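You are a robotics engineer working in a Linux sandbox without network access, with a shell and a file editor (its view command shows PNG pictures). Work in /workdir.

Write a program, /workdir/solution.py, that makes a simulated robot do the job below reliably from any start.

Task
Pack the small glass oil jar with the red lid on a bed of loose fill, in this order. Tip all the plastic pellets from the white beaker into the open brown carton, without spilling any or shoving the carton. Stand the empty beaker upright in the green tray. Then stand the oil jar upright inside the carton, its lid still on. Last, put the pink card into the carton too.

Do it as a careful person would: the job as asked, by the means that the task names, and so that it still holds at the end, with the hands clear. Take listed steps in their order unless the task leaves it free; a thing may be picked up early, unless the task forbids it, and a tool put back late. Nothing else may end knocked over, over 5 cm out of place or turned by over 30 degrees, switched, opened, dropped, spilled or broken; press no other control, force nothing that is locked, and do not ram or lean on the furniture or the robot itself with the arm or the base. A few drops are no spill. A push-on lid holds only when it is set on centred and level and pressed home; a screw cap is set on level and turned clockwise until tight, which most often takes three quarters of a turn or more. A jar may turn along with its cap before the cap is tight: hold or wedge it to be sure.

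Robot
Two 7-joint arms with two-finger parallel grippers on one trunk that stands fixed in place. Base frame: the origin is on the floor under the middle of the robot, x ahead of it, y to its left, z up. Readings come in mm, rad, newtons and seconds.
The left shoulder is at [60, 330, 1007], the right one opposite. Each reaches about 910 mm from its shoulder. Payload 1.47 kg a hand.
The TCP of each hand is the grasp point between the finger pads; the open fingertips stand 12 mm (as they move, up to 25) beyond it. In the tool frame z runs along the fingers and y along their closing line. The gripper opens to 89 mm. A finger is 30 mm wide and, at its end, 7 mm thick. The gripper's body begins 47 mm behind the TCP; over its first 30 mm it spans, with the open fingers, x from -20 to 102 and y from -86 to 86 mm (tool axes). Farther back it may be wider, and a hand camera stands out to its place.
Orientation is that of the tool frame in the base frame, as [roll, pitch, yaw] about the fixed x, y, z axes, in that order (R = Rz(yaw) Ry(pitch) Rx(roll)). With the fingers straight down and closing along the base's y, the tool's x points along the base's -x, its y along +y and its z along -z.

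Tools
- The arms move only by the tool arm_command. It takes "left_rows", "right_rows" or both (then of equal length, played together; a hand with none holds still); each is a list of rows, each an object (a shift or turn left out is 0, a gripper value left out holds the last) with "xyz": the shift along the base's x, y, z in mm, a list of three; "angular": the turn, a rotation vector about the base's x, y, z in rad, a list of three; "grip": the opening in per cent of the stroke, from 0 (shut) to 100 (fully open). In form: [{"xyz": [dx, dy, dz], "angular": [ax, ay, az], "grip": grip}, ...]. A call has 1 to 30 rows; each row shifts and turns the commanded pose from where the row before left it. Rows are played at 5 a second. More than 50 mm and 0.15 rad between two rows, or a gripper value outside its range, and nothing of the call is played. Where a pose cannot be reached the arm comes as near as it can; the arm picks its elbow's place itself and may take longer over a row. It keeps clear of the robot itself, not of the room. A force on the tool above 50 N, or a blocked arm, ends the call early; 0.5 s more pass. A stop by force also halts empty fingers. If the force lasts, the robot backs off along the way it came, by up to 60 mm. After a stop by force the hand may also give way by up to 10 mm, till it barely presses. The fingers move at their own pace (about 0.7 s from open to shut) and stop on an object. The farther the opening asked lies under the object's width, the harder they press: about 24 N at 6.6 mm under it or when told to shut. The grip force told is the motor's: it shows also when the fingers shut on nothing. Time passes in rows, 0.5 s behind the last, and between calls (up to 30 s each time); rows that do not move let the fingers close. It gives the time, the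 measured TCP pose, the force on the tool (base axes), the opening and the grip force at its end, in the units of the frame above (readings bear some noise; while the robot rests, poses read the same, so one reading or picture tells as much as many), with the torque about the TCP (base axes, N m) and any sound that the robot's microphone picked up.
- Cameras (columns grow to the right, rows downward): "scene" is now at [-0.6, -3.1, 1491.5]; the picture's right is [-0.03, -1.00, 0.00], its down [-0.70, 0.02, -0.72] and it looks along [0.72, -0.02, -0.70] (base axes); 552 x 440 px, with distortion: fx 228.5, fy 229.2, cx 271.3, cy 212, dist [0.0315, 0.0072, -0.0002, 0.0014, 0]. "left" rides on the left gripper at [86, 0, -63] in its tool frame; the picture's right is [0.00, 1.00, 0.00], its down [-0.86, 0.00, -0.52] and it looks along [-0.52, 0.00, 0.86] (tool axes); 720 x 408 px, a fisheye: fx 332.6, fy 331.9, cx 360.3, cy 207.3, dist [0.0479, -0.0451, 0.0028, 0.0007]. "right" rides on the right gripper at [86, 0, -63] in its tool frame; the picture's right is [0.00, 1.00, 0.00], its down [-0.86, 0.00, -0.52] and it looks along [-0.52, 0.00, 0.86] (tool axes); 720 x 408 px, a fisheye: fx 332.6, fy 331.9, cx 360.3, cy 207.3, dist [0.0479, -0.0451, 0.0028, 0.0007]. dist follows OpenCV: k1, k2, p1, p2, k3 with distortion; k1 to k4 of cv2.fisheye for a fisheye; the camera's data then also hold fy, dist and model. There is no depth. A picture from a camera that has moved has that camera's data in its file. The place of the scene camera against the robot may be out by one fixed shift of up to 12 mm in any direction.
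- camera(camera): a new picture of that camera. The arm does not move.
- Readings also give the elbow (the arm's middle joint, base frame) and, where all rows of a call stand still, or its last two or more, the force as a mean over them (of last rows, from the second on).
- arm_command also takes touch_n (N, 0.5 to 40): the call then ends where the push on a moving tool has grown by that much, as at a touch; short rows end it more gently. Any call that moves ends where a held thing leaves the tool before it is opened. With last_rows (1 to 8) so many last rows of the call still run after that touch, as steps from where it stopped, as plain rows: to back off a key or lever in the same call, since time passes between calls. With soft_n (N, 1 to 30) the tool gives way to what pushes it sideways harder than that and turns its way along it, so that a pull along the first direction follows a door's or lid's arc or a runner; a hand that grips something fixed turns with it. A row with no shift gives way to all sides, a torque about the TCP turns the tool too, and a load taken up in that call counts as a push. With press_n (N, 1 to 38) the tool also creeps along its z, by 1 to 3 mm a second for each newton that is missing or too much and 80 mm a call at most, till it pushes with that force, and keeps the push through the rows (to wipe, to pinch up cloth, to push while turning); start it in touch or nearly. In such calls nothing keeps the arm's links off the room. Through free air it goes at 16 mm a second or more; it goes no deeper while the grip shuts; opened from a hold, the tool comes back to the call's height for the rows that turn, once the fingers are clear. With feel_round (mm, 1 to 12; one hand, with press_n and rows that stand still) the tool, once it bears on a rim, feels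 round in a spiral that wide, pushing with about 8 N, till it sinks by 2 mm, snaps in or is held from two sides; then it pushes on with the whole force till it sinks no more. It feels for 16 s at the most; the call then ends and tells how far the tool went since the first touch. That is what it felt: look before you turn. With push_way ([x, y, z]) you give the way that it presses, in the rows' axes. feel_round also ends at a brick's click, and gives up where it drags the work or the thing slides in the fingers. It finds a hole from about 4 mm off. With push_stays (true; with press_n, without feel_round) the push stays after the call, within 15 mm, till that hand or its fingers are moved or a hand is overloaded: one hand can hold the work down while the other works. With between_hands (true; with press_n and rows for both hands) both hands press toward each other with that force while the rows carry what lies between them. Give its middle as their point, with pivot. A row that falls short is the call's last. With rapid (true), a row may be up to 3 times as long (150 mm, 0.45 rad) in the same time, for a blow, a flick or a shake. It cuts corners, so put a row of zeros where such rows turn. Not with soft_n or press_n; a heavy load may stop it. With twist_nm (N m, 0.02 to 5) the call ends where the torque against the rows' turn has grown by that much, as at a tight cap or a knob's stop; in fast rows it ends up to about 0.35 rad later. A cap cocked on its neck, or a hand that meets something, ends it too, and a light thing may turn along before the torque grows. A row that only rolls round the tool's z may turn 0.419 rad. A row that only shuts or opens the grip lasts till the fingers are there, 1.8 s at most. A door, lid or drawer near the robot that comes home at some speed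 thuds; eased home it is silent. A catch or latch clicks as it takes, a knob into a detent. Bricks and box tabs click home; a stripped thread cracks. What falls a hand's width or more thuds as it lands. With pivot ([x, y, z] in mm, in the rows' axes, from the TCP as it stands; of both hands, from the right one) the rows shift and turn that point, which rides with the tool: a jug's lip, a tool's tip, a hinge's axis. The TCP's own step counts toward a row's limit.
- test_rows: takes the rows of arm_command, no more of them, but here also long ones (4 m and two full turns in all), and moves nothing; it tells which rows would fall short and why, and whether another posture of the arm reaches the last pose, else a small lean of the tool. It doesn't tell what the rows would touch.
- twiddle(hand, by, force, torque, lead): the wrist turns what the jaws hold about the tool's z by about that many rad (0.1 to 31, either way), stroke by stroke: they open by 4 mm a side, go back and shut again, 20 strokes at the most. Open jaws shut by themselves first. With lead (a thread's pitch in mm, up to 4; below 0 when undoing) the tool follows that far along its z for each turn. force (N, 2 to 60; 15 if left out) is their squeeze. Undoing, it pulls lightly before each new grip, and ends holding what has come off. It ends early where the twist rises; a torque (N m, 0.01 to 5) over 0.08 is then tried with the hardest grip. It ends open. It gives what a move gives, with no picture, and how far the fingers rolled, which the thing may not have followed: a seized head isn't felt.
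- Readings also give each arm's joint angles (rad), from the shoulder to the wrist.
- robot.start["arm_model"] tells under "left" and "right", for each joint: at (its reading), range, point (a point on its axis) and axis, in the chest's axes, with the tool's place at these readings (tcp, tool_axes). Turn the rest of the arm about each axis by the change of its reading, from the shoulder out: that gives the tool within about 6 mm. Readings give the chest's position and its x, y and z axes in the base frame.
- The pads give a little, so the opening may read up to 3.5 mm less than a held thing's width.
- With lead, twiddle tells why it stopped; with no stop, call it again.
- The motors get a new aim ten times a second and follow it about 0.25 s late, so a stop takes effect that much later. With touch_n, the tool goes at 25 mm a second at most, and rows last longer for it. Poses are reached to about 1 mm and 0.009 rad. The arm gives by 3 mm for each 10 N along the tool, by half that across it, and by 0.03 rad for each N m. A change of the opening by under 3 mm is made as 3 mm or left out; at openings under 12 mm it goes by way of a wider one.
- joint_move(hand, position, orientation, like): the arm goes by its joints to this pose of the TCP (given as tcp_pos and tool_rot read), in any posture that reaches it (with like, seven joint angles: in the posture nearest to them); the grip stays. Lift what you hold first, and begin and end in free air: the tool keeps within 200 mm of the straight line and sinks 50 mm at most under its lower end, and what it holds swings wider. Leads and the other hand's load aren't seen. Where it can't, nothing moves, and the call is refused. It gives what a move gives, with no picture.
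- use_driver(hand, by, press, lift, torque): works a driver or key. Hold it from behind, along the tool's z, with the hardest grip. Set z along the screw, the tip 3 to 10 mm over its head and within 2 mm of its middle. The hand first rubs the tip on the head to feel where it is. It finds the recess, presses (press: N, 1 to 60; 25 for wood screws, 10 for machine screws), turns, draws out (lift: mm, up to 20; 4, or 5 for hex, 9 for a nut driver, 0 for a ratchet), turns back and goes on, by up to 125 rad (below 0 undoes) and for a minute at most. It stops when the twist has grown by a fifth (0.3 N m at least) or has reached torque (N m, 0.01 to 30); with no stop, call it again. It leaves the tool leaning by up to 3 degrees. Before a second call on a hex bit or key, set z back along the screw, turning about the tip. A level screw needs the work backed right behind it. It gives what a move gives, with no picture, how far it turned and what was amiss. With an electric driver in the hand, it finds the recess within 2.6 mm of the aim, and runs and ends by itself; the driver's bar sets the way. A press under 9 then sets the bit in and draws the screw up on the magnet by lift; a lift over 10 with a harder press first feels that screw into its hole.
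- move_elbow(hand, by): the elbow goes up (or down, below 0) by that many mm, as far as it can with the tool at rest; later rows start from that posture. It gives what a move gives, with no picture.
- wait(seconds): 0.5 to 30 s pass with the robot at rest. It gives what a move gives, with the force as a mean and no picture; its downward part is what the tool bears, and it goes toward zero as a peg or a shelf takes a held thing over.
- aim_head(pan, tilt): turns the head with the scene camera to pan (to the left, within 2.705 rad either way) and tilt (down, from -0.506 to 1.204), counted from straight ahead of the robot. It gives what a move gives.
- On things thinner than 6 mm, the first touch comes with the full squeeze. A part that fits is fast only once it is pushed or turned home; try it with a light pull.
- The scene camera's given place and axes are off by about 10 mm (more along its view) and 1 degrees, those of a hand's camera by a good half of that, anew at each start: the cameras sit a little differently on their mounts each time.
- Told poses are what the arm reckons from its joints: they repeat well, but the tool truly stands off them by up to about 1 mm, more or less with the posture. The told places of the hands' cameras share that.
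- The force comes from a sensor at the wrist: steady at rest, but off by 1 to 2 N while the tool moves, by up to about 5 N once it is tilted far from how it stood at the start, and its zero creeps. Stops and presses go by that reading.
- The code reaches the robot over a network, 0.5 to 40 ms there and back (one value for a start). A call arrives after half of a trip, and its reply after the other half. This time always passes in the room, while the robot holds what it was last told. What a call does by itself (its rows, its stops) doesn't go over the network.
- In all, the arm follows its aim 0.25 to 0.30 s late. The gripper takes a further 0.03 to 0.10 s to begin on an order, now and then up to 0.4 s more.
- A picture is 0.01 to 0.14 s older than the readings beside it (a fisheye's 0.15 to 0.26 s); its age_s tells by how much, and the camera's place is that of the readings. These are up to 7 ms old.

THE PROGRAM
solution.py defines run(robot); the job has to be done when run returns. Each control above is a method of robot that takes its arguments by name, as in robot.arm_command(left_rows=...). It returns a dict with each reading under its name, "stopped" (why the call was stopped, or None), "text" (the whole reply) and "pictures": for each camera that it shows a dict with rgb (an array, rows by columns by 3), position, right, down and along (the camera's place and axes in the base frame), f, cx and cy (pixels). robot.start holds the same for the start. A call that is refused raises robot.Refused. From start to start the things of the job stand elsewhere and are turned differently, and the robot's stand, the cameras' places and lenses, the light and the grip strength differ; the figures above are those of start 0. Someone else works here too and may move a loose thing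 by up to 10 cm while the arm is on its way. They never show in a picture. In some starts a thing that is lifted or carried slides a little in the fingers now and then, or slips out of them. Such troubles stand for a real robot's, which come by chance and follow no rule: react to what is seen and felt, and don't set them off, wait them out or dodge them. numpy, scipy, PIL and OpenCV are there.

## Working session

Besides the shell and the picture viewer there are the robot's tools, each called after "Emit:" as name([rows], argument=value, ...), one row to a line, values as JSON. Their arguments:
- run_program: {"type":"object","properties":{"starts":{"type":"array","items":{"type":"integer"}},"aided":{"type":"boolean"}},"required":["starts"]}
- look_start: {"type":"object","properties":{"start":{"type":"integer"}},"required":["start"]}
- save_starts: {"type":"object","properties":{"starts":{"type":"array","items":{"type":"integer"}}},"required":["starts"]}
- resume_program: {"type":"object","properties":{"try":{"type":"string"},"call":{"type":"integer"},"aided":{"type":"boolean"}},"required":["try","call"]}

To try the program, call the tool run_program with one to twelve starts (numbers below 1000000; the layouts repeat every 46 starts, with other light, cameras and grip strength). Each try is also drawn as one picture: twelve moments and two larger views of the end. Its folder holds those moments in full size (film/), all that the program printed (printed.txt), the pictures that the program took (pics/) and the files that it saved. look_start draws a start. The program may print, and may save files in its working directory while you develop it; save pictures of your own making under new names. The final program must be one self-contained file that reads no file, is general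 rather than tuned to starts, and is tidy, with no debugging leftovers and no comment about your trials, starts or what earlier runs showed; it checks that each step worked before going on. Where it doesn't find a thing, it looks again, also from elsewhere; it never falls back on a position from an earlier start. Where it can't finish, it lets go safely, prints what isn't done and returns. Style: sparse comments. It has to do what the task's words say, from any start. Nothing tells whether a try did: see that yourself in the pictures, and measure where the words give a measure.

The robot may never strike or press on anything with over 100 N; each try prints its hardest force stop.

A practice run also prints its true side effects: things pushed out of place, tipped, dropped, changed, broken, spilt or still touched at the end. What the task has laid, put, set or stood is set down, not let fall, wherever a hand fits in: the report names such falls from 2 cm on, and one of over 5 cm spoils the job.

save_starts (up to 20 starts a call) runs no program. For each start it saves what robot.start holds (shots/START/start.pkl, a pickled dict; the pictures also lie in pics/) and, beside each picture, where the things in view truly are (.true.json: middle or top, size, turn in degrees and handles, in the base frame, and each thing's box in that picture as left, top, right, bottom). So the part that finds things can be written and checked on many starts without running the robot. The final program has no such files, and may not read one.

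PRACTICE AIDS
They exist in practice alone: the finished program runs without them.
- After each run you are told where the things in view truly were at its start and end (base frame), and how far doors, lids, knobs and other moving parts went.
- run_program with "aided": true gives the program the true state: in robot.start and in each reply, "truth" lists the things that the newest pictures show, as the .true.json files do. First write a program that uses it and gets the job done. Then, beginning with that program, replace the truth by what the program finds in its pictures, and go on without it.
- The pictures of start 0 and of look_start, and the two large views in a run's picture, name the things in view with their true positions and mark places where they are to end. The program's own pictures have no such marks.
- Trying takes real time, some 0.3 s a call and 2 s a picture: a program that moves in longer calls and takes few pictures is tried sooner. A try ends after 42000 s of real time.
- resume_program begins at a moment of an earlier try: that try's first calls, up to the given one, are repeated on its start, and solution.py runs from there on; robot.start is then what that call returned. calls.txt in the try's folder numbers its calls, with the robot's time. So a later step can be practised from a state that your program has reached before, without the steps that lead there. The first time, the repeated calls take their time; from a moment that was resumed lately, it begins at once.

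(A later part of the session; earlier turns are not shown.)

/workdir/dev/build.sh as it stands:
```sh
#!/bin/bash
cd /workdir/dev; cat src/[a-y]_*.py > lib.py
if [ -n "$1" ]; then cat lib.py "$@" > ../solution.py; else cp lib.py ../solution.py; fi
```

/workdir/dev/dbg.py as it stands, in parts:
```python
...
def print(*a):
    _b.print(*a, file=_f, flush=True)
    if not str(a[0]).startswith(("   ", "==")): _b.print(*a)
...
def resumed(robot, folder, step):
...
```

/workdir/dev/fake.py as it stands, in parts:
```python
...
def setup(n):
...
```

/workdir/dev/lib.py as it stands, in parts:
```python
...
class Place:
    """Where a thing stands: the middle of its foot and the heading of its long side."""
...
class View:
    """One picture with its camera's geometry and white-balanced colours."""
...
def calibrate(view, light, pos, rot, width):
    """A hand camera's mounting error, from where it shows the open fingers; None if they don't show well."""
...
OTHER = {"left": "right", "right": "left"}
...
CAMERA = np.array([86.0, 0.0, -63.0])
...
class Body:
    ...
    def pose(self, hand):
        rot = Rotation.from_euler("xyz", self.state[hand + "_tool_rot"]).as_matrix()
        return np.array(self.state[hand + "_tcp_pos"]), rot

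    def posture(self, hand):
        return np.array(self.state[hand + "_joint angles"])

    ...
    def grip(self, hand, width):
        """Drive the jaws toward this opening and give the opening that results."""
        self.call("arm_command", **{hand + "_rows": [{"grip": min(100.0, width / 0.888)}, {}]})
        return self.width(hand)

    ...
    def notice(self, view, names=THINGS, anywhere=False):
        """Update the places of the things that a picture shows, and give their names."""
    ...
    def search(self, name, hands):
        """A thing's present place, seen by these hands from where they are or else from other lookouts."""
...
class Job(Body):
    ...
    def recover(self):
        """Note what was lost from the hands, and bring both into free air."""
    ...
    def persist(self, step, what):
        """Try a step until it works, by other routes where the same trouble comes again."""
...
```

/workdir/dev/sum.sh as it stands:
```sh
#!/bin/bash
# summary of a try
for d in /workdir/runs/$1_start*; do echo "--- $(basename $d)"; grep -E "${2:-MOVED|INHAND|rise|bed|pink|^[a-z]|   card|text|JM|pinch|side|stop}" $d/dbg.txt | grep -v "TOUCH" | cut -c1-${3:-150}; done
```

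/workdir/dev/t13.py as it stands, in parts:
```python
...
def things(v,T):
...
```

```bash
cd /workdir/dev; ./sum.sh 048 "MOVED|INHAND card|rise card|^[a-zA-Z]|text|JM|pinch|stop" 170
```

```text
--- 048_start230
   MOVED 117 arm_command card [-14. -14.   0.] to [ 577. -219.  721.] tilt 0 yaw -41.0
   pinch [76.0, 127.0, 90.0, 15.0] 14 [18.5  0.  77.4] 2.14 card [451.3  15.9   0. ]
   MOVED 134 arm_command card [-12.  -8.   1.] to [ 564. -228.  722.] tilt 0 yaw -41.0
   rise card 0.9
   MOVED 146 arm_command card [  8.   3. -31.] to [442.  93. 726.] tilt 0 yaw 127.0
Done.
--- 048_start236
   JM 9 right from [0.64, 0.15, -0.76, 1.94, 0.67, 1.46, -1.4] like [0.38, -0.03, -0.52, 1.96, 0.56, 1.5, -0.51] got [0.65, -0.03, -0.78, 1.95, 0.56, 1.5, -0.5]
   JM 68 right from [-0.37, 0.3, -0.01, 1.72, 1.65, 1.1, -1.38] like [-0.5, -0.05, 0.14, 1.83, 1.23, 1.33, -0.44] got [-0.34, -0.04, -0.01, 1.82, 1.22, 1.32, -0.44]
   MOVED 116 arm_command card [ -5. -67.   0.] to [ 504. -215.  721.] tilt 0 yaw -152.0
   pinch [127.0, 76.0, -90.0, 30.0] 0 [-51.4  -0.  110.3] 2.57 card [396.9  17.6   0. ]
   rise card 0.2
   MOVED 143 arm_command card [  4.  16. -38.] to [363.  19. 740.] tilt 14 yaw 81.0
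   MOVED 144 arm_command card [ 0.  0. -9.] to [363.  19. 731.] tilt 5 yaw 81.0
Done.
--- 048_start239
   MOVED 113 arm_command card [-28. -28.   0.] to [ 547. -259.  721.] tilt 0 yaw -107.0
   pinch [127.0, 76.0, 90.0, 0.0] 0 [ 14.    0.  120.3] 2.24 card [410.7  16.5   0. ]
   rise card 1.1
   MOVED 137 arm_command card [ 15.  11. -52.] to [446. -12. 726.] tilt 0 yaw 41.0
Done.
--- 048_start243
   MOVED 116 arm_command card [-41. -45.   0.] to [ 494. -197.  721.] tilt 0 yaw 128.0
   pinch [76.0, 127.0, -90.0, 15.0] 20 [18.5 -0.  77. ] 2.18 card [374.2  23.9   0. ]
   MOVED 133 arm_command card [-12. -16.   0.] to [ 482. -213.  722.] tilt 1 yaw 128.0
   rise card 4.6
   MOVED 149 arm_command card [-12. -16. -29.] to [387. 116. 732.] tilt 12 yaw 136.0
   JM 165 right from [-1.03, -0.2, 1.11, 1.78, 0.04, 1.74, -0.47] like [-1.26, 0.04, 1.52, 1.65, -0.15, 1.69, -1.43] got [-1.06, 0.02, 1.31, 1.64, -0.13, 1.69, -1.45]
Done.
--- 048_start245
   JM 66 right from [-0.22, 0.24, -0.03, 1.83, 1.68, 1.12, -1.41] like [-0.39, -0.08, 0.1, 1.89, 1.28, 1.35, -0.43] got [-0.23, -0.08, -0.04, 1.9, 1.26, 1.34, -0.43]
   MOVED 111 arm_command card [81. 11.  0.] to [654. -72. 721.] tilt 0 yaw 15.0
While putting the card into the carton: the card is not where it was.
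   MOVED 131 arm_command card [-67. -73.   0.] to [ 587. -145.  721.] tilt 0 yaw 17.0
   pinch [127.0, 76.0, -90.0, 30.0] 0 [-51.4  -0.  110.3] 3.25 card [402.5  25.6   0. ]
   rise card 3.0
   MOVED 161 arm_command card [-13.  -9. -38.] to [463. 174. 734.] tilt 9 yaw 11.0
Done.
--- 048_start249
   MOVED 119 arm_command card [ -49. -115.    0.] to [ 502. -108.  721.] tilt 0 yaw -131.0
   MOVED 120 arm_command card [ -6. -12.   0.] to [ 496. -120.  721.] tilt 0 yaw -131.0
   pinch [127.0, 76.0, -90.0, 15.0] 7 [-19.3  -0.  119.6] 3.23 card [323.4  28.7   0. ]
   MOVED 137 arm_command card [-3. -6.  0.] to [ 492. -128.  722.] tilt 0 yaw -131.0
   rise card 1.8
   MOVED 153 arm_command card [-45. -22. -42.] to [433. 129. 733.] tilt 12 yaw 171.0
   MOVED 154 arm_command card [-8. -7. -1.] to [425. 122. 732.] tilt 11 yaw 169.0
Done.
--- 048_start251
   MOVED 115 arm_command card [34. 37.  0.] to [ 668. -169.  721.] tilt 0 yaw 82.0
   MOVED 116 arm_command card [29. 32.  0.] to [ 697. -137.  721.] tilt 0 yaw 83.0
While putting the card into the carton: the card was moved.
   JM 121 left from [2.13, 0.71, -2.51, 1.96, 0.39, 1.77, 1.87] like [2.44, 0.6, -2.66, 1.98, 0.26, 1.7, 2.03] got [2.28, 0.65, -2.57, 1.97, 0.32, 1.73, 1.95]
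   MOVED 136 arm_command card [-84. -86.   0.] to [ 614. -223.  721.] tilt 0 yaw 82.0
   MOVED 137 arm_command card [-4. -3.  0.] to [ 610. -226.  721.] tilt 0 yaw 82.0
   pinch [127.0, 76.0, 90.0, 15.0] 17 [-19.3   0.  119.6] 2.74 card [432.6  34.5   0. ]
   MOVED 151 arm_command card [ -6. -16.   1.] to [ 603. -243.  724.] tilt 1 yaw 82.0
   MOVED 152 arm_command card [ 0.  0. -3.] to [ 603. -243.  721.] tilt 0 yaw 82.0
   rise card 1.5
   MOVED 163 arm_command card [ 12. -13. -43.] to [513. 125. 734.] tilt 14 yaw 125.0
Done.
--- 048_start252
   MOVED 117 arm_command card [-93. -93.   0.] to [ 582. -131.  721.] tilt 0 yaw -51.0
   MOVED 118 arm_command card [-33. -34.   0.] to [ 549. -165.  721.] tilt 0 yaw -52.0
   MOVED 133 arm_command card [-14. -14.   0.] to [ 534. -180.  721.] tilt 0 yaw -52.0
   pinch [76.0, 127.0, -90.0, 15.0] 10 [18.5 -0.  77. ] 1.74 card [395.6  13.7   0. ]
   MOVED 150 arm_command card [-6. -8.  0.] to [ 527. -189.  722.] tilt 0 yaw -52.0
   rise card 2.6
   MOVED 166 arm_command card [ -8. -18. -28.] to [485. 178. 733.] tilt 8 yaw -35.0
   MOVED 167 arm_command card [ -3. -15.  -1.] to [482. 163. 732.] tilt 10 yaw -46.0
Done.
--- 048_start256
   MOVED 116 arm_command card [-36. -37.   0.] to [ 515. -152.  721.] tilt 0 yaw -135.0
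   pinch [127.0, 76.0, -90.0, 30.0] 0 [-51.4  -0.  110.3] 3.02 card [360.5  19.6   0. ]
   rise card 0.2
   MOVED 146 arm_command card [-10. -26. -43.] to [427. 152. 733.] tilt 6 yaw -99.0
   MOVED 147 arm_command card [-3. -1. -1.] to [424. 151. 732.] tilt 7 yaw -97.0
Done.
--- 048_start260
   JM 28 right from [-0.33, -0.16, 0.09, 1.97, 0.92, 1.56, 0.3] like [-0.09, 0.07, -0.12, 1.95, 1.18, 1.52, -0.59] got [-0.3, 0.07, 0.09, 1.96, 1.18, 1.51, -0.58]
   JM 67 right from [-0.1, 0.27, -0.31, 1.86, 1.54, 1.44, -1.31] like [-0.32, -0.05, -0.08, 1.91, 1.21, 1.55, -0.34] got [-0.08, -0.05, -0.31, 1.91, 1.2, 1.54, -0.33]
   MOVED 115 arm_command card [-27. -30.   0.] to [ 516. -146.  721.] tilt 0 yaw 131.0
   MOVED 124 arm_command card [57. 61.  0.] to [572. -85. 721.] tilt 0 yaw 133.0
   MOVED 125 arm_command card [9. 9. 0.] to [581. -76. 721.] tilt 0 yaw 133.0
While putting the card into the carton: the card was moved.
   MOVED 145 arm_command card [-66. -69.   0.] to [ 515. -145.  721.] tilt 0 yaw 131.0
   MOVED 160 arm_command card [-8. -7.  0.] to [ 507. -153.  721.] tilt 0 yaw 131.0
   pinch [76.0, 127.0, -90.0, 15.0] 12 [18.5 -0.  77.4] 1.32 card [355.6  13.9   0. ]
   MOVED 177 arm_command card [ -7. -10.   0.] to [ 500. -164.  722.] tilt 0 yaw 131.0
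   rise card 3.6
   MOVED 194 arm_command card [-37. -11. -30.] to [515. 234. 733.] tilt 9 yaw 113.0
   MOVED 195 arm_command card [-13. -12.  -1.] to [502. 222. 732.] tilt 9 yaw 101.0
   MOVED 196 arm_command card [-6. -5.  0.] to [496. 217. 732.] tilt 9 yaw 96.0
   MOVED 197 arm_command card [-7. -4. -1.] to [489. 213. 731.] tilt 9 yaw 90.0
Done.
--- 048_start271
   JM 9 right from [0.2, 0.23, -0.34, 1.66, 0.7, 1.51, -1.11] like [-0.08, -0.05, -0.12, 1.77, 0.6, 1.55, -0.05] got [0.08, -0.05, -0.27, 1.78, 0.6, 1.55, -0.04]
   JM 80 left from [0.07, -0.05, 0.23, 1.82, -0.38, 1.36, -0.28] like [0.24, -0.07, -0.03, 1.69, -0.19, 1.52, -1.27] got [0.05, -0.06, 0.15, 1.68, -0.18, 1.52, -1.28]
   MOVED 132 arm_command card [  78. -109.    0.] to [496. -70. 721.] tilt 0 yaw 154.0
   pinch [76.0, 127.0, 90.0, 15.0] 4 [18.5  0.  77. ] 2.66 card [297.5  14.9   0. ]
   MOVED 147 arm_command card [-2. -3.  0.] to [494. -74. 721.] tilt 0 yaw 154.0
   rise card 2.4
   MOVED 162 arm_command card [  6.  -7. -31.] to [531. 269. 726.] tilt 0 yaw -129.0
Done.
--- 048_start275
   JM 17 left from [0.48, 0.17, -0.68, 1.69, 0.61, 1.57, -2.05] like [0.17, -0.02, -0.4, 1.76, 0.54, 1.6, -1.0] got [0.49, -0.03, -0.7, 1.76, 0.53, 1.59, -1.0]
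   MOVED 117 arm_command card [ -79. -106.    0.] to [ 672. -104.  721.] tilt 0 yaw 144.0
   MOVED 118 arm_command card [-23. -31.   0.] to [ 649. -135.  721.] tilt 0 yaw 144.0
   MOVED 133 arm_command card [-36. -37.   0.] to [ 613. -173.  721.] tilt 0 yaw 144.0
   pinch [76.0, 127.0, 90.0, 0.0] 20 [39.5  0.  69.3] 1.61 card [394.7  24.5   0. ]
   MOVED 147 arm_command card [-12. -17.   0.] to [ 600. -190.  723.] tilt 1 yaw 144.0
   rise card 9.9
   MOVED 162 arm_command card [-18. -16. -29.] to [567. 117. 733.] tilt 12 yaw 108.0
Done.
```

```bash
cd /workdir/dev; ./build.sh; cp ../solution.py sol_049.py; grep -n "open(\|truth\|dbg\|pickle" ../solution.py; awk 'length>120' ../solution.py; python -m pyflakes ../solution.py 2>&1 | head -5; wc -l ../solution.py
```

```text
python3.13: No module named pyflakes
1552 ../solution.py
```

Emit:
run_program(starts=[124,125,126,127,128,129,130,131,132,133,134,135])

```text
start 124: the program ran to its end; ended at 353 s after 203 calls; force stops 0; side effects: none; picture: runs/049_start124/film.png
truly, at the start (base frame, mm): pellet beaker middle [599.0, -67.0, 785.0], turned 38.0 degrees; packing carton middle [426.0, 30.0, 780.0], turned 45.0 degrees; tray middle [724.0, -295.0, 737.0], turned 145.0 degrees; oil jar middle [605.0, 376.0, 782.0], turned 43.0 degrees; lot card middle [518.0, -160.0, 721.0], turned 43.0 degrees
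truly, at the end (base frame, mm): pellet beaker middle [724.0, -295.0, 789.0], turned 10.0 degrees; packing carton middle [426.0, 30.0, 780.0], turned 45.0 degrees; tray middle [724.0, -295.0, 737.0], turned 145.0 degrees; oil jar middle [461.0, 66.0, 798.0], turned 35.0 degrees; lot card middle [353.0, 4.0, 731.0], turned -135.0 degrees; lid middle [462.0, 66.0, 864.0], turned 35.0 degrees
While putting the card into the carton: the jaws missed the card.
Done.

start 125: the program ran to its end; ended at 280 s after 159 calls; force stops 0; side effects: none; picture: runs/049_start125/film.png
truly, at the start (base frame, mm): pellet beaker middle [615.0, -18.0, 785.0], turned -118.0 degrees; packing carton middle [430.0, 64.0, 780.0], turned 41.0 degrees; tray middle [711.0, -236.0, 737.0], turned 145.0 degrees; oil jar middle [518.0, 335.0, 782.0], turned -137.0 degrees; lot card middle [509.0, -85.0, 721.0], turned -135.0 degrees; lid middle [518.0, 335.0, 849.0], turned -137.0 degrees
truly, at the end (base frame, mm): pellet beaker middle [716.0, -231.0, 789.0], turned -130.0 degrees; packing carton middle [430.0, 64.0, 780.0], turned 41.0 degrees; tray middle [711.0, -236.0, 737.0], turned 145.0 degrees; oil jar middle [471.0, 116.0, 798.0], turned -157.0 degrees; lot card middle [429.0, 35.0, 730.0], turned 157.0 degrees; lid middle [472.0, 115.0, 864.0], turned -157.0 degrees
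Done.

start 126: the program ran to its end; ended at 323 s after 210 calls; force stops 0; side effects: none; picture: runs/049_start126/film.png
truly, at the start (base frame, mm): pellet beaker middle [652.0, -177.0, 785.0], turned -36.0 degrees; packing carton middle [514.0, 190.0, 780.0], turned 146.0 degrees; tray middle [793.0, -382.0, 737.0], turned 135.0 degrees; oil jar middle [699.0, 401.0, 782.0], turned -37.0 degrees; lot card middle [455.0, -78.0, 721.0], turned 147.0 degrees
truly, at the end (base frame, mm): pellet beaker middle [829.0, -413.0, 789.0], turned -59.0 degrees; packing carton middle [514.0, 190.0, 780.0], turned 146.0 degrees; tray middle [793.0, -382.0, 737.0], turned 135.0 degrees; oil jar middle [562.0, 158.0, 798.0], turned -64.0 degrees; lot card middle [454.0, 234.0, 726.0], turned -126.0 degrees; lid middle [562.0, 158.0, 864.0], turned -64.0 degrees
While standing the beaker in the tray: stopped in row 16 (right hand): the held thing left the tool; the commanded pose is now the measured one.
While standing the beaker in the tray: the right arm finds no clear way.
While standing the beaker in the tray: the right arm finds no clear way.
While standing the beaker in the tray: the right arm finds no clear way.
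While standing the beaker in the tray: the right arm finds no clear way.
Done.

start 127: the program ran to its end; ended at 271 s after 157 calls; force stops 0; side effects: none; picture: runs/049_start127/film.png
truly, at the start (base frame, mm): pellet beaker middle [655.0, -141.0, 785.0], turned -151.0 degrees; packing carton middle [492.0, 142.0, 780.0], turned -129.0 degrees; tray middle [865.0, -326.0, 737.0], turned -63.0 degrees; oil jar middle [703.0, 274.0, 782.0], turned 45.0 degrees; lot card middle [602.0, -30.0, 721.0], turned -142.0 degrees
truly, at the end (base frame, mm): pellet beaker middle [872.0, -326.0, 789.0], turned 158.0 degrees; packing carton middle [492.0, 142.0, 780.0], turned -129.0 degrees; tray middle [865.0, -326.0, 737.0], turned -63.0 degrees; oil jar middle [518.0, 194.0, 798.0], turned 18.0 degrees; lot card middle [489.0, 102.0, 733.0], turned -180.0 degrees; lid middle [517.0, 194.0, 865.0], turned 18.0 degrees
Done.

start 128: the program ran to its end; ended at 292 s after 177 calls; force stops 0; side effects: none; picture: runs/049_start128/film.png
truly, at the start (base frame, mm): pellet beaker middle [624.0, -21.0, 785.0], turned -131.0 degrees; packing carton middle [466.0, 125.0, 780.0], turned -52.0 degrees; tray middle [736.0, -347.0, 737.0], turned 131.0 degrees; oil jar middle [653.0, 270.0, 782.0], turned 40.0 degrees; lot card middle [549.0, -219.0, 721.0], turned -27.0 degrees; lid middle [653.0, 270.0, 849.0], turned 40.0 degrees
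truly, at the end (base frame, mm): pellet beaker middle [742.0, -346.0, 789.0], turned 171.0 degrees; packing carton middle [466.0, 125.0, 780.0], turned -52.0 degrees; tray middle [736.0, -347.0, 737.0], turned 131.0 degrees; oil jar middle [412.0, 177.0, 798.0], turned -8.0 degrees; lot card middle [478.0, 128.0, 732.0], turned 35.0 degrees; lid middle [412.0, 177.0, 864.0], turned -8.0 degrees; work lamp plug middle [641.0, 490.0, 860.0], turned 45.0 degrees
While putting the card into the carton: the card is not where it was.
Done.

start 129: the program ran to its end; ended at 280 s after 167 calls; force stops 0; side effects: none; picture: runs/049_start129/film.png
truly, at the start (base frame, mm): pellet beaker middle [699.0, -170.0, 785.0], turned -172.0 degrees; packing carton middle [435.0, 49.0, 780.0], turned -128.0 degrees; tray middle [861.0, -457.0, 737.0], turned 124.0 degrees; oil jar middle [598.0, 265.0, 782.0], turned 108.0 degrees; lot card middle [523.0, -199.0, 721.0], turned 150.0 degrees
truly, at the end (base frame, mm): pellet beaker middle [863.0, -458.0, 789.0], turned 139.0 degrees; packing carton middle [435.0, 49.0, 780.0], turned -128.0 degrees; tray middle [861.0, -457.0, 737.0], turned 124.0 degrees; oil jar middle [479.0, 106.0, 798.0], turned 83.0 degrees; lot card middle [395.0, 1.0, 726.0], turned -43.0 degrees; lid middle [479.0, 106.0, 865.0], turned 83.0 degrees
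Done.

start 130: the program ran to its end; ended at 258 s after 153 calls; force stops 0; side effects: none; picture: runs/049_start130/film.png
truly, at the start (base frame, mm): pellet beaker middle [673.0, -83.0, 785.0], turned 106.0 degrees; packing carton middle [480.0, 127.0, 780.0], turned -124.0 degrees; tray middle [827.0, -332.0, 737.0], turned -37.0 degrees; oil jar middle [600.0, 296.0, 782.0], turned 30.0 degrees; lot card middle [577.0, -189.0, 721.0], turned -68.0 degrees; lid middle [600.0, 296.0, 849.0], turned 30.0 degrees
truly, at the end (base frame, mm): pellet beaker middle [833.0, -327.0, 789.0], turned 58.0 degrees; packing carton middle [480.0, 127.0, 780.0], turned -124.0 degrees; tray middle [827.0, -332.0, 737.0], turned -37.0 degrees; oil jar middle [512.0, 182.0, 798.0], turned 29.0 degrees; lot card middle [448.0, 50.0, 726.0], turned 150.0 degrees; lid middle [512.0, 182.0, 865.0], turned 29.0 degrees
Done.

start 131: the program ran to its end; ended at 276 s after 159 calls; force stops 0; side effects: none; picture: runs/049_start131/film.png
truly, at the start (base frame, mm): pellet beaker middle [458.0, -7.0, 785.0], turned -128.0 degrees; packing carton middle [556.0, 183.0, 780.0], turned 124.0 degrees; tray middle [839.0, -338.0, 737.0], turned 121.0 degrees; oil jar middle [660.0, 430.0, 782.0], turned 43.0 degrees; lot card middle [648.0, -177.0, 721.0], turned -39.0 degrees
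truly, at the end (base frame, mm): pellet beaker middle [847.0, -340.0, 789.0], turned 167.0 degrees; packing carton middle [556.0, 183.0, 780.0], turned 124.0 degrees; tray middle [839.0, -338.0, 737.0], turned 121.0 degrees; oil jar middle [510.0, 250.0, 798.0], turned -142.0 degrees; lot card middle [578.0, 180.0, 731.0], turned 29.0 degrees; lid middle [510.0, 250.0, 864.0], turned -142.0 degrees
Done.

start 132: the program ran to its end; ended at 335 s after 195 calls; force stops 0; side effects: none; picture: runs/049_start132/film.png
truly, at the start (base frame, mm): pellet beaker middle [651.0, -191.0, 785.0], turned -99.0 degrees; packing carton middle [566.0, 165.0, 780.0], turned 152.0 degrees; tray middle [844.0, -372.0, 737.0], turned -14.0 degrees; oil jar middle [756.0, 270.0, 782.0], turned -101.0 degrees; lot card middle [445.0, 3.0, 721.0], turned 146.0 degrees
truly, at the end (base frame, mm): pellet beaker middle [846.0, -386.0, 789.0], turned -152.0 degrees; packing carton middle [566.0, 165.0, 780.0], turned 152.0 degrees; tray middle [844.0, -372.0, 737.0], turned -14.0 degrees; oil jar middle [622.0, 140.0, 798.0], turned -113.0 degrees; lot card middle [501.0, 216.0, 726.0], turned -122.0 degrees; lid middle [623.0, 142.0, 864.0], turned -113.0 degrees
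While putting the card into the carton: the jaws missed the card.
Done.

start 133: the program ran to its end; ended at 282 s after 166 calls; force stops 0; side effects: none; picture: runs/049_start133/film.png
truly, at the start (base frame, mm): pellet beaker middle [625.0, -167.0, 785.0], turned 65.0 degrees; packing carton middle [576.0, 238.0, 780.0], turned 161.0 degrees; tray middle [805.0, -263.0, 737.0], turned 136.0 degrees; oil jar middle [689.0, 459.0, 782.0], turned 172.0 degrees; lot card middle [418.0, 39.0, 721.0], turned 155.0 degrees
truly, at the end (base frame, mm): pellet beaker middle [808.0, -260.0, 789.0], turned 27.0 degrees; packing carton middle [576.0, 238.0, 780.0], turned 161.0 degrees; tray middle [805.0, -263.0, 737.0], turned 136.0 degrees; oil jar middle [631.0, 220.0, 798.0], turned 103.0 degrees; lot card middle [514.0, 275.0, 726.0], turned -129.0 degrees; lid middle [631.0, 220.0, 865.0], turned 103.0 degrees
Done.

start 134: the program ran to its end; ended at 271 s after 150 calls; force stops 0; side effects: none; picture: runs/049_start134/film.png
truly, at the start (base frame, mm): pellet beaker middle [577.0, -170.0, 785.0], turned 56.0 degrees; packing carton middle [444.0, 125.0, 780.0], turned -35.0 degrees; tray middle [699.0, -348.0, 737.0], turned 130.0 degrees; oil jar middle [595.0, 270.0, 782.0], turned -27.0 degrees; lot card middle [474.0, -120.0, 721.0], turned -135.0 degrees; lid middle [595.0, 270.0, 849.0], turned -27.0 degrees
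truly, at the end (base frame, mm): pellet beaker middle [701.0, -344.0, 789.0], turned 43.0 degrees; packing carton middle [444.0, 125.0, 780.0], turned -35.0 degrees; tray middle [699.0, -348.0, 737.0], turned 130.0 degrees; oil jar middle [492.0, 83.0, 798.0], turned -50.0 degrees; lot card middle [395.0, 163.0, 726.0], turned -52.0 degrees; lid middle [492.0, 84.0, 864.0], turned -50.0 degrees; work lamp plug middle [641.0, 490.0, 860.0], turned 45.0 degrees
Done.

start 135: the program ran to its end; ended at 278 s after 169 calls; force stops 0; side effects: none; picture: runs/049_start135/film.png
truly, at the start (base frame, mm): pellet beaker middle [637.0, -42.0, 785.0], turned 180.0 degrees; packing carton middle [496.0, 192.0, 780.0], turned -49.0 degrees; tray middle [766.0, -295.0, 737.0], turned -17.0 degrees; oil jar middle [656.0, 250.0, 782.0], turned -60.0 degrees; lot card middle [576.0, -165.0, 721.0], turned -35.0 degrees; lid middle [656.0, 250.0, 849.0], turned -60.0 degrees
truly, at the end (base frame, mm): pellet beaker middle [771.0, -293.0, 789.0], turned 141.0 degrees; packing carton middle [496.0, 192.0, 780.0], turned -49.0 degrees; tray middle [766.0, -295.0, 737.0], turned -18.0 degrees; oil jar middle [536.0, 142.0, 798.0], turned -119.0 degrees; lot card middle [456.0, 258.0, 726.0], turned 38.0 degrees; lid middle [538.0, 141.0, 864.0], turned -119.0 degrees
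Done.
```

View /workdir/runs/049_start126/film.png

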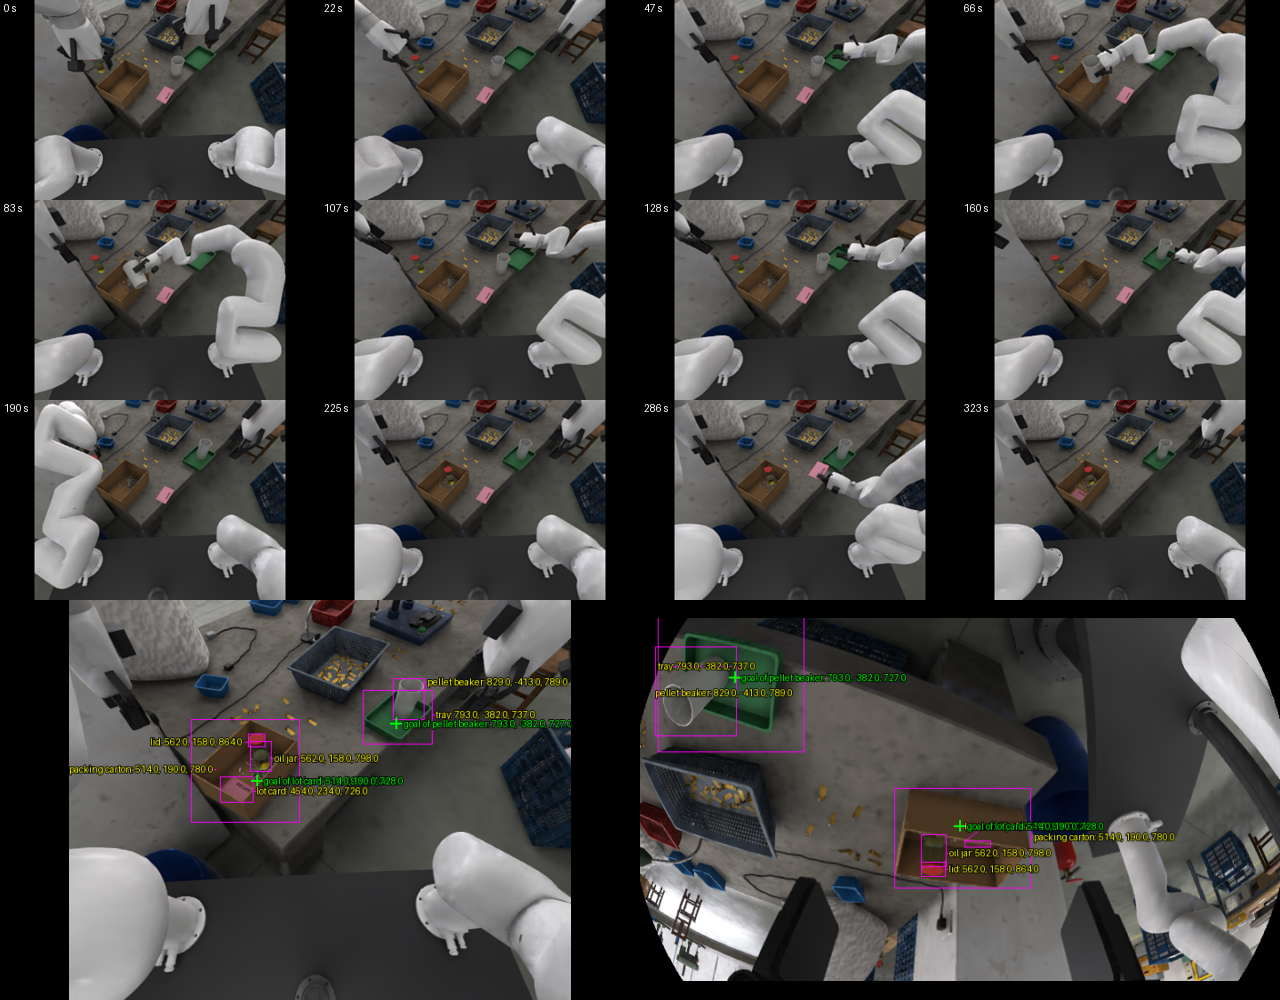

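```bash
cd /workdir/runs/049_start126; sed -n 38,125p calls.txt | cut -c1-200 | paste - - - | column -t | head -40; ls pics | grep png | tr '\n' ' '; cat /workdir/dev/v.py
```

```text
000_left.png 000_right.png 000_scene.png 002_left.png 004_right.png 008_right.png 015_right.png 019_left.png 026_left.png 030_right.png 038_right.png 042_right.png 045_right.png 054_left.png 067_right.png 074_right.png 076_left.png 081_right.png 083_left.png 088_right.png 090_left.png 095_right.png 097_left.png 102_right.png 104_left.png 107_right.png 111_right.png 114_right.png 118_right.png 127_left.png 136_right.png 144_left.png 147_left.png 150_right.png 156_left.png 160_left.png 166_left.png 170_right.png 172_left.png 180_left.png 185_right.png 190_right.png 197_right.png 207_right.png 212_right.png 227_left.png 237_right.png 244_right.png 246_left.png import sys,cv2,numpy as np
from cam import grid
cols=int(sys.argv[1]); sc=float(sys.argv[2])
ims=[cv2.imread(f) for f in sys.argv[3:]]
H=max(i.shape[0] for i in ims);W=max(i.shape[1] for i in ims)
out=[]
for f,i in zip(sys.argv[3:],ims):
    o=np.zeros((H,W,3),np.uint8);o[:i.shape[0],:i.shape[1]]=i
    o=cv2.resize(o,None,fx=sc,fy=sc,interpolation=cv2.INTER_AREA if sc<1 else cv2.INTER_CUBIC)
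    cv2.putText(o,f.split('/')[-1][:-4],(3,14),0,.5,(0,255,255),1);out.append(o)
cv2.imwrite('/workdir/dev/o.png',grid(out,cols))bash: column: command not found
```

```bash
cd /workdir/runs/049_start126; sed -n 44,112p calls.txt | tr '\n' ';' ; cd /workdir/dev; R=../runs/049_start126/pics; python v.py 3 0.6 $R/074_right.png $R/076_left.png $R/081_right.png $R/083_left.png $R/102_right.png $R/104_left.png $R/107_right.png $R/111_right.png $R/114_right.png; grep -l "left the tool\|beaker slipped" ../runs/*/printed.txt | xargs grep -H "left the tool\|slipped" | cut -c1-170
```

```text
44 67.2 s camera;45 71.7 s arm_command;46 78.2 s arm_command;47 78.9 s arm_command;48 80.4 s wait;49 83.4 s arm_command;50 85.5 s arm_command;51 87.7 s arm_command;52 88.7 s wait;53 88.7 s camera;54 90.7 s arm_command;55 94.7 s arm_command;56 95.8 s wait;57 96.9 s arm_command;58 97.9 s wait;59 97.9 s camera;60 99.1 s wait;61 99.1 s camera;62 101.7 s wait;63 102.6 s arm_command;64 103.7 s wait;65 103.7 s camera;66 104.8 s wait;67 104.8 s camera;68 107.2 s wait;69 108.1 s arm_command;70 109.1 s wait;71 109.1 s camera;72 110.3 s wait;73 110.3 s camera;74 112.6 s wait;75 113.5 s arm_command;76 114.5 s wait;77 114.5 s camera;78 115.7 s wait;79 115.7 s camera;80 118.1 s wait;81 119.0 s arm_command;82 120.0 s wait;83 120.0 s camera;84 121.2 s wait;85 121.2 s camera;86 124.0 s arm_command;87 125.0 s wait;88 125.0 s camera;89 128.5 s arm_command;90 129.5 s wait;91 129.5 s camera;92 132.6 s arm_command;93 133.6 s wait;94 133.6 s camera;95 135.5 s arm_command;96 136.5 s wait;97 136.5 s camera;98 138.3 s arm_command;99 140.0 s arm_command;100 141.1 s arm_command;101 143.7 s arm_command;102 145.0 s arm_command;103 147.9 s arm_command;104 148.9 s wait;105 148.9 s camera;106 151.6 s arm_command;107 157.3 s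 arm_command;108 158.5 s arm_command;109 160.2 s arm_command;110 162.5 s arm_command;111 163.5 s wait;112 163.6 s camera;../runs/023_start13/printed.txt:pack_card: stopped (right hand): the held thing left the tool; the commanded pose is now the measured one
../runs/023_start13/printed.txt:pack_card: stopped in row 1 (right hand): the held thing left the tool; the commanded pose is now the measured one
../runs/027_start33/printed.txt:pack_jar: the jar slipped out
../runs/027_start33/printed.txt:pack_jar: the jar slipped out
../runs/027_start33/printed.txt:pack_jar: stopped in row 7 (left hand): the held thing left the tool; the commanded pose is now the measured one
../runs/033_start34/printed.txt:pack_jar: stopped in row 8 (left hand): the held thing left the tool; the commanded pose is now the measured one
../runs/033_start34/printed.txt:pack_jar: stopped in row 10 (left hand): the held thing left the tool; the commanded pose is now the measured one
../runs/036_start13/printed.txt:pack_jar: stopped in row 6 (left hand): the held thing left the tool; the commanded pose is now the measured one
../runs/036_start27/printed.txt:pack_jar: stopped in row 6 (left hand): the held thing left the tool; the commanded pose is now the measured one
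../runs/037_start7/printed.txt:pack_jar: stopped in row 8 (left hand): the held thing left the tool; the commanded pose is now the measured one
../runs/039_start107/printed.txt:While standing the jar in the carton: stopped in row 6 (left hand): the held thing left the tool; the commanded pose is now the measured 
../runs/039_start109/printed.txt:While standing the jar in the carton: stopped in row 7 (left hand): the held thing left the tool; the commanded pose is now the measured 
../runs/039_start111/printed.txt:While putting the card into the carton: stopped (right hand): the held thing left the tool; the commanded pose is now the measured one.
../runs/045_start106/printed.txt:<run_path>.Trouble: stopped in row 3 (right hand): the held thing left the tool; the commanded pose is now the measured one
../runs/049_start126/printed.txt:While standing the beaker in the tray: stopped in row 16 (right hand): the held thing left the tool; the commanded pose is now the measur
```

View /workdir/dev/o.png

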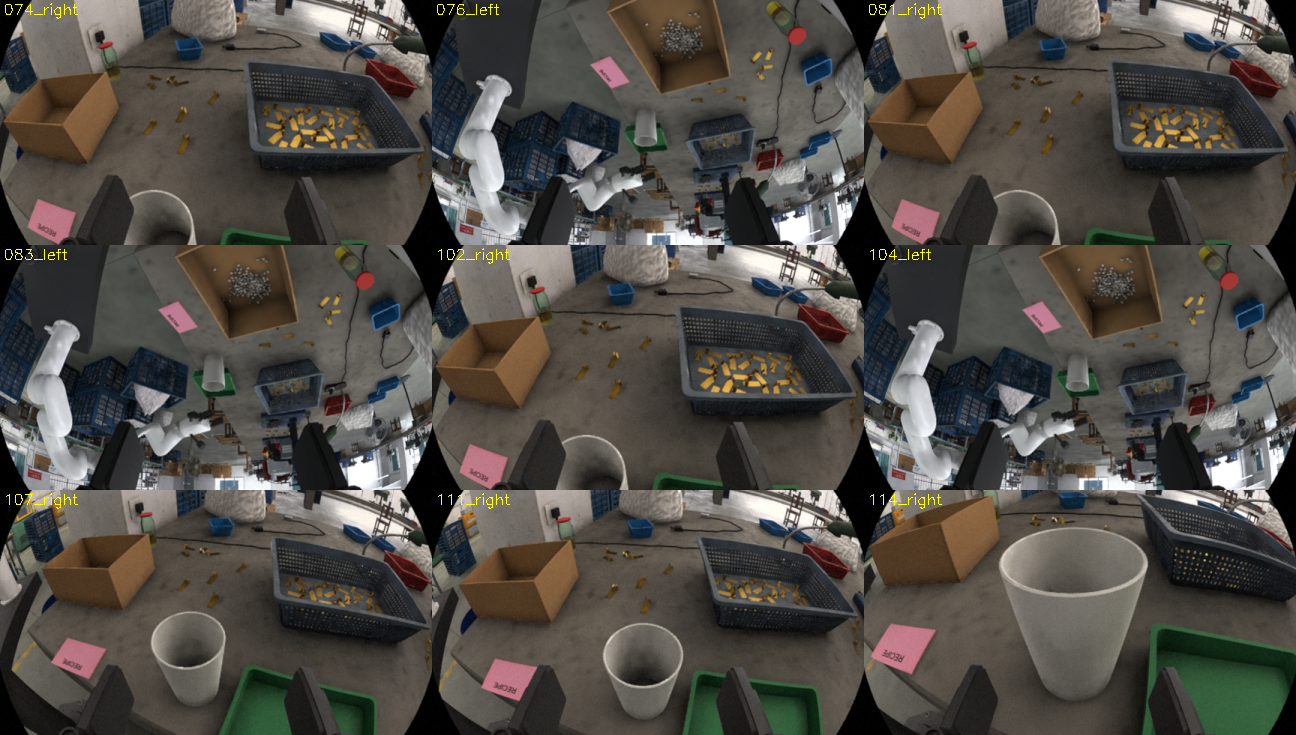

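```bash
cd /workdir/dev; python - <<'EOF'
from fake import *
import pickle
j=setup(34)
d=dict(bench=(j.bench.pos,j.bench.yaw),things={n:(p.pos,p.yaw,p.doubt) for n,p in j.things.items()},poured=True,leeway=12.0,held={'left':None,'right':'beaker'},jar_home=j.things['jar'].pos)
pickle.dump((56,d),open('/workdir/runs/049_start126/state_stand_beaker.pkl','wb'))
EOF
cat > x18.py <<'EOF'

def run(robot):
    job = resumed(robot, "049_start126", "stand_beaker")
    job.recover()
    job.grip("right", 89)
    job.search("beaker", ["right", "left"])
    _b.print({h: job.posture(h).round(3).tolist() for h in OTHER}, job.pose("right")[0], {n: (p.pos.round(1).tolist(), p.yaw) for n, p in job.things.items()})
    job.persist(job.stand_beaker, "beaker")
EOF
./build.sh dbg.py x18.py
```

```text
(no output)
```

Emit:
resume_program(try="049_start126", call=56, aided=true)

```text
start 126: the program ran to its end; ended at 163 s after 46 calls; force stops 0; side effects: none; picture: runs/050_start126/film.png
truly, at the start (base frame, mm): pellet beaker middle [652.0, -177.0, 785.0], turned -36.0 degrees; packing carton middle [514.0, 190.0, 780.0], turned 146.0 degrees; tray middle [793.0, -382.0, 737.0], turned 135.0 degrees; oil jar middle [699.0, 401.0, 782.0], turned -37.0 degrees; lot card middle [455.0, -78.0, 721.0], turned 147.0 degrees
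truly, at the end (base frame, mm): pellet beaker middle [795.0, -381.0, 789.0], turned -57.0 degrees; packing carton middle [514.0, 190.0, 780.0], turned 146.0 degrees; tray middle [793.0, -382.0, 737.0], turned 135.0 degrees; oil jar middle [699.0, 401.0, 782.0], turned -37.0 degrees; lot card middle [455.0, -78.0, 721.0], turned 147.0 degrees; brass contact middle [1025.0, -185.0, 731.0], turned -63.0 degrees
{'left': [-0.07, -0.663, -0.079, 2.082, 0.372, 1.529, 2.011], 'right': [-1.044, -0.621, 0.597, 1.941, 0.4, 1.656, 2.407]} [ 408.4 -356.9 1155.2] {'carton': ([514.0, 190.0, 720.0], 2.548180707911721), 'tray': ([793.0, -382.0, 720.0], 2.356194490192345), 'card': ([455.0, -78.0, 720.0], 2.5656340004316642), 'jar': ([699.0, 401.0, 720.0], 0.0), 'beaker': ([676.2, -219.2, 720.0], 0.0)}
```

```bash
cd /workdir/dev; ./build.sh; cut -c1-200 ../runs/050_start126/dbg.txt
```

```text
   INHAND 57 beaker [-162.1  -62.3   57.1] tilt 0 tooltilt -12 0 w 77.1
   grip 58 right 88.7 0.0 [0.2, 0.3, 0.3] [722.2, -272.4, 955.3]
   look 60 t=99 from [ 708. -306. 1049.] carton [0. 0.] jar [0. 0.] card [0. 0.]
   look 62 t=100 from [ 320.  378. 1202.] carton [0. 0.] tray [0. 0.] jar [0. 0.] card [0. 0.]
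   plan [3] (0.28, [-1.0, 0.4, 1.6, 1.4, -0.3, 1.8, -2.5]) (0.1s)
   look 66 t=105 from [ 432. -216. 1222.] beaker [-3.8  1.8]
   plan [3] (0.46, [-1.0, -0.6, 0.6, 1.9, 0.4, 1.7, 2.4]) (0.0s)
   step stand_beaker at call 71
   grip 72 right 88.7 0.1 [0.1, 0.3, 0.2] [408.6, -356.8, 1155.0]
   look 74 t=117 from [ 321. -376. 1202.] carton [0. 0.] tray [0. 0.] beaker [1.9 1. ] jar [0. 0.] card [0. 0.]
   plan [19, 63] (0.62, [-1.3, 0.8, 1.2, 2.1, 1.1, 0.7, -2.3]) (1.6s)
   look 81 t=129 from [ 620. -336. 1032.] carton [0. 0.] beaker [-0.2 -0.5] jar [0. 0.] card [0. 0.]
   look 84 t=133 from [ 628. -320.  903.] beaker [ 0.  -0.2] card [0. 0.]
   look 87 t=136 from [ 648. -285.  894.] beaker [ 0.4 -0.4] card [0. 0.]
   grip 89 right 84.4 24.6 [0.1, 0.2, 0.3] [679.2, -223.5, 792.6]
   INHAND 90 beaker [-6.2 -0.4  6.4] tilt 0 tooltilt -12 0 w 84.4
   plan [3] (0.0, 'direct') (0.0s)
   plan [63] (0.12, 'direct') (0.3s)
   look 95 t=148 from [ 320.  378. 1202.] carton [0. 0.] tray [0. 0.] jar [0. 0.] card [0. 0.]
   stop 97 arm_command stopped in row 26 (right hand): TOUCH [([-0.4, 0.2, 0.8], [-0.07, 0.04, -0.03], [791.5, -383.5, 796.9])]
   rise beaker 0.9
   release beaker [([791.0, -383.0, 796.0], 12), ([736.0, -431.0, 812.0], 12), ([736.0, -431.0, 952.0], 12)]
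   grip 98 right 88.7 0.1 [-0.4, 0.1, 0.6] [791.5, -383.5, 796.8]
   look 102 t=163 from [ 711. -458. 1047.] beaker [-0.1  0.6] jar [0. 0.] card [0. 0.]
```

```bash
cd /workdir/dev; cat pic.py | head -30; cat > t41.py <<'EOF'
from fake import *
import json
np.set_printoptions(precision=1,suppress=True,linewidth=200)
from PIL import Image
R='/workdir/runs/049_start126/pics/'
def load(n):
    d=json.load(open(R+n+'.json'));d=d.get('camera',d) if isinstance(d.get('camera'),dict) else d
    d['rgb']=np.array(Image.open(R+n+'.png').convert('RGB'));return d
print(json.load(open(R+'076_left.json')))
EOF
python t41.py
```

```text
import sys,glob,cam,numpy as np
def at(run,xyz,hand):
    fs=sorted(glob.glob(f'/workdir/runs/{run}/pics/*_{hand}.png'))
    import json
    return [f for f in fs if np.linalg.norm(np.array(json.load(open(f[:-4]+'.json'))['position'])-xyz)<14]
if __name__=='__main__':
    print(*at(sys.argv[1],np.array(list(map(float,sys.argv[3:6]))),sys.argv[2]))
{'position': [321.1, 381.5, 1210.1], 'right': [0.8495, 0.5276, -0.0024], 'down': [0.2841, -0.4535, 0.8447], 'along': [0.4446, -0.7183, -0.5352], 'f': 332.6, 'cx': 360.3, 'cy': 207.3, 'fy': 331.9, 'dist': [0.0479, -0.0451, 0.0028, 0.0007], 'model': 'fisheye', 'age_s': 0.174}
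```

```bash
cd /workdir/dev; cat > t41.py <<'EOF'
from fake import *
import json
np.set_printoptions(precision=1,suppress=True,linewidth=200)
from PIL import Image
R='/workdir/runs/049_start126/pics/'
def load(n):
    d=json.load(open(R+n+'.json'));d['rgb']=np.array(Image.open(R+n+'.png').convert('RGB'));return d
j=setup(34)
white={h:View(load('000_'+h)).white for h in OTHER}
def mount(h,names):
    vs=[View(load(n),white[h]) for n in names];v=vs[0]
    A=np.array([[0,1,0],[-.857,0,-.516],[-.516,0,.857]]).T;rot=v.told_axes@Rotation.from_matrix(A).as_matrix().T;pos=v.told_pos-rot@CAMERA
    return calibrate(v,np.mean([x.light for x in vs],0),pos,rot,88.8)
m={'left':mount('left',['002_left','019_left','026_left','054_left']),'right':mount('right',['004_right','008_right','015_right','030_right'])}
print(m)
j.things['beaker']=Place(np.array([722.,-272,720]),doubt=np.inf)
for n in '074_right 076_left 081_right 083_left 088_right 090_left 095_right 097_left 102_right 104_left 107_right'.split():
    h=n[4:];v=View(load(n),white[h]);v.mount(m[h]);s=j.notice(v);print(n,s,j.things['beaker'],j.things['tray'].pos)
EOF
python t41.py
```

```text
{'left': array([-2.1, -5.4,  5.9, -0. ,  0. , -0. ]), 'right': array([ 4.3, -3.3,  7.6, -0. ,  0. , -0. ])}
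074_right ['carton', 'jar', 'card'] Place(pos=array([ 722., -272.,  720.]), yaw=0.0, doubt=inf) [ 793. -382.  720.]
076_left ['carton', 'tray', 'beaker', 'jar', 'card'] Place(pos=array([ 700.6, -252.8,  720. ]), yaw=0.0, doubt=np.float64(20.79955502064284)) [ 793. -382.  720.]
081_right ['carton', 'jar', 'card'] Place(pos=array([ 700.6, -252.8,  720. ]), yaw=0.0, doubt=np.float64(20.79955502064284)) [ 793. -382.  720.]
083_left ['carton', 'tray', 'beaker', 'jar', 'card'] Place(pos=array([ 700.3, -252.3,  720. ]), yaw=0.0, doubt=np.float64(20.78226627465882)) [ 793. -382.  720.]
088_right ['carton', 'jar', 'card'] Place(pos=array([ 700.3, -252.3,  720. ]), yaw=0.0, doubt=np.float64(20.78226627465882)) [ 793. -382.  720.]
090_left ['carton', 'tray', 'beaker', 'jar', 'card'] Place(pos=array([ 701.6, -254.2,  720. ]), yaw=0.0, doubt=np.float64(20.860136521412997)) [ 793. -382.  720.]
095_right ['carton', 'jar', 'card'] Place(pos=array([ 701.6, -254.2,  720. ]), yaw=0.0, doubt=np.float64(20.860136521412997)) [ 793. -382.  720.]
097_left ['carton', 'tray', 'beaker', 'jar', 'card'] Place(pos=array([ 699.5, -251.2,  720. ]), yaw=0.0, doubt=np.float64(20.729136559716824)) [ 793. -382.  720.]
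102_right ['carton', 'jar', 'card'] Place(pos=array([ 699.5, -251.2,  720. ]), yaw=0.0, doubt=np.float64(20.729136559716824)) [ 793. -382.  720.]
104_left ['carton', 'tray', 'beaker', 'jar', 'card'] Place(pos=array([ 699.3, -250.6,  720. ]), yaw=0.0, doubt=np.float64(20.706144703929404)) [ 793. -382.  720.]
107_right ['carton', 'beaker', 'jar', 'card'] Place(pos=array([ 679.7, -222.2,  720. ]), yaw=0.0, doubt=np.float64(6.186618830433935)) [ 793. -382.  720.]
```

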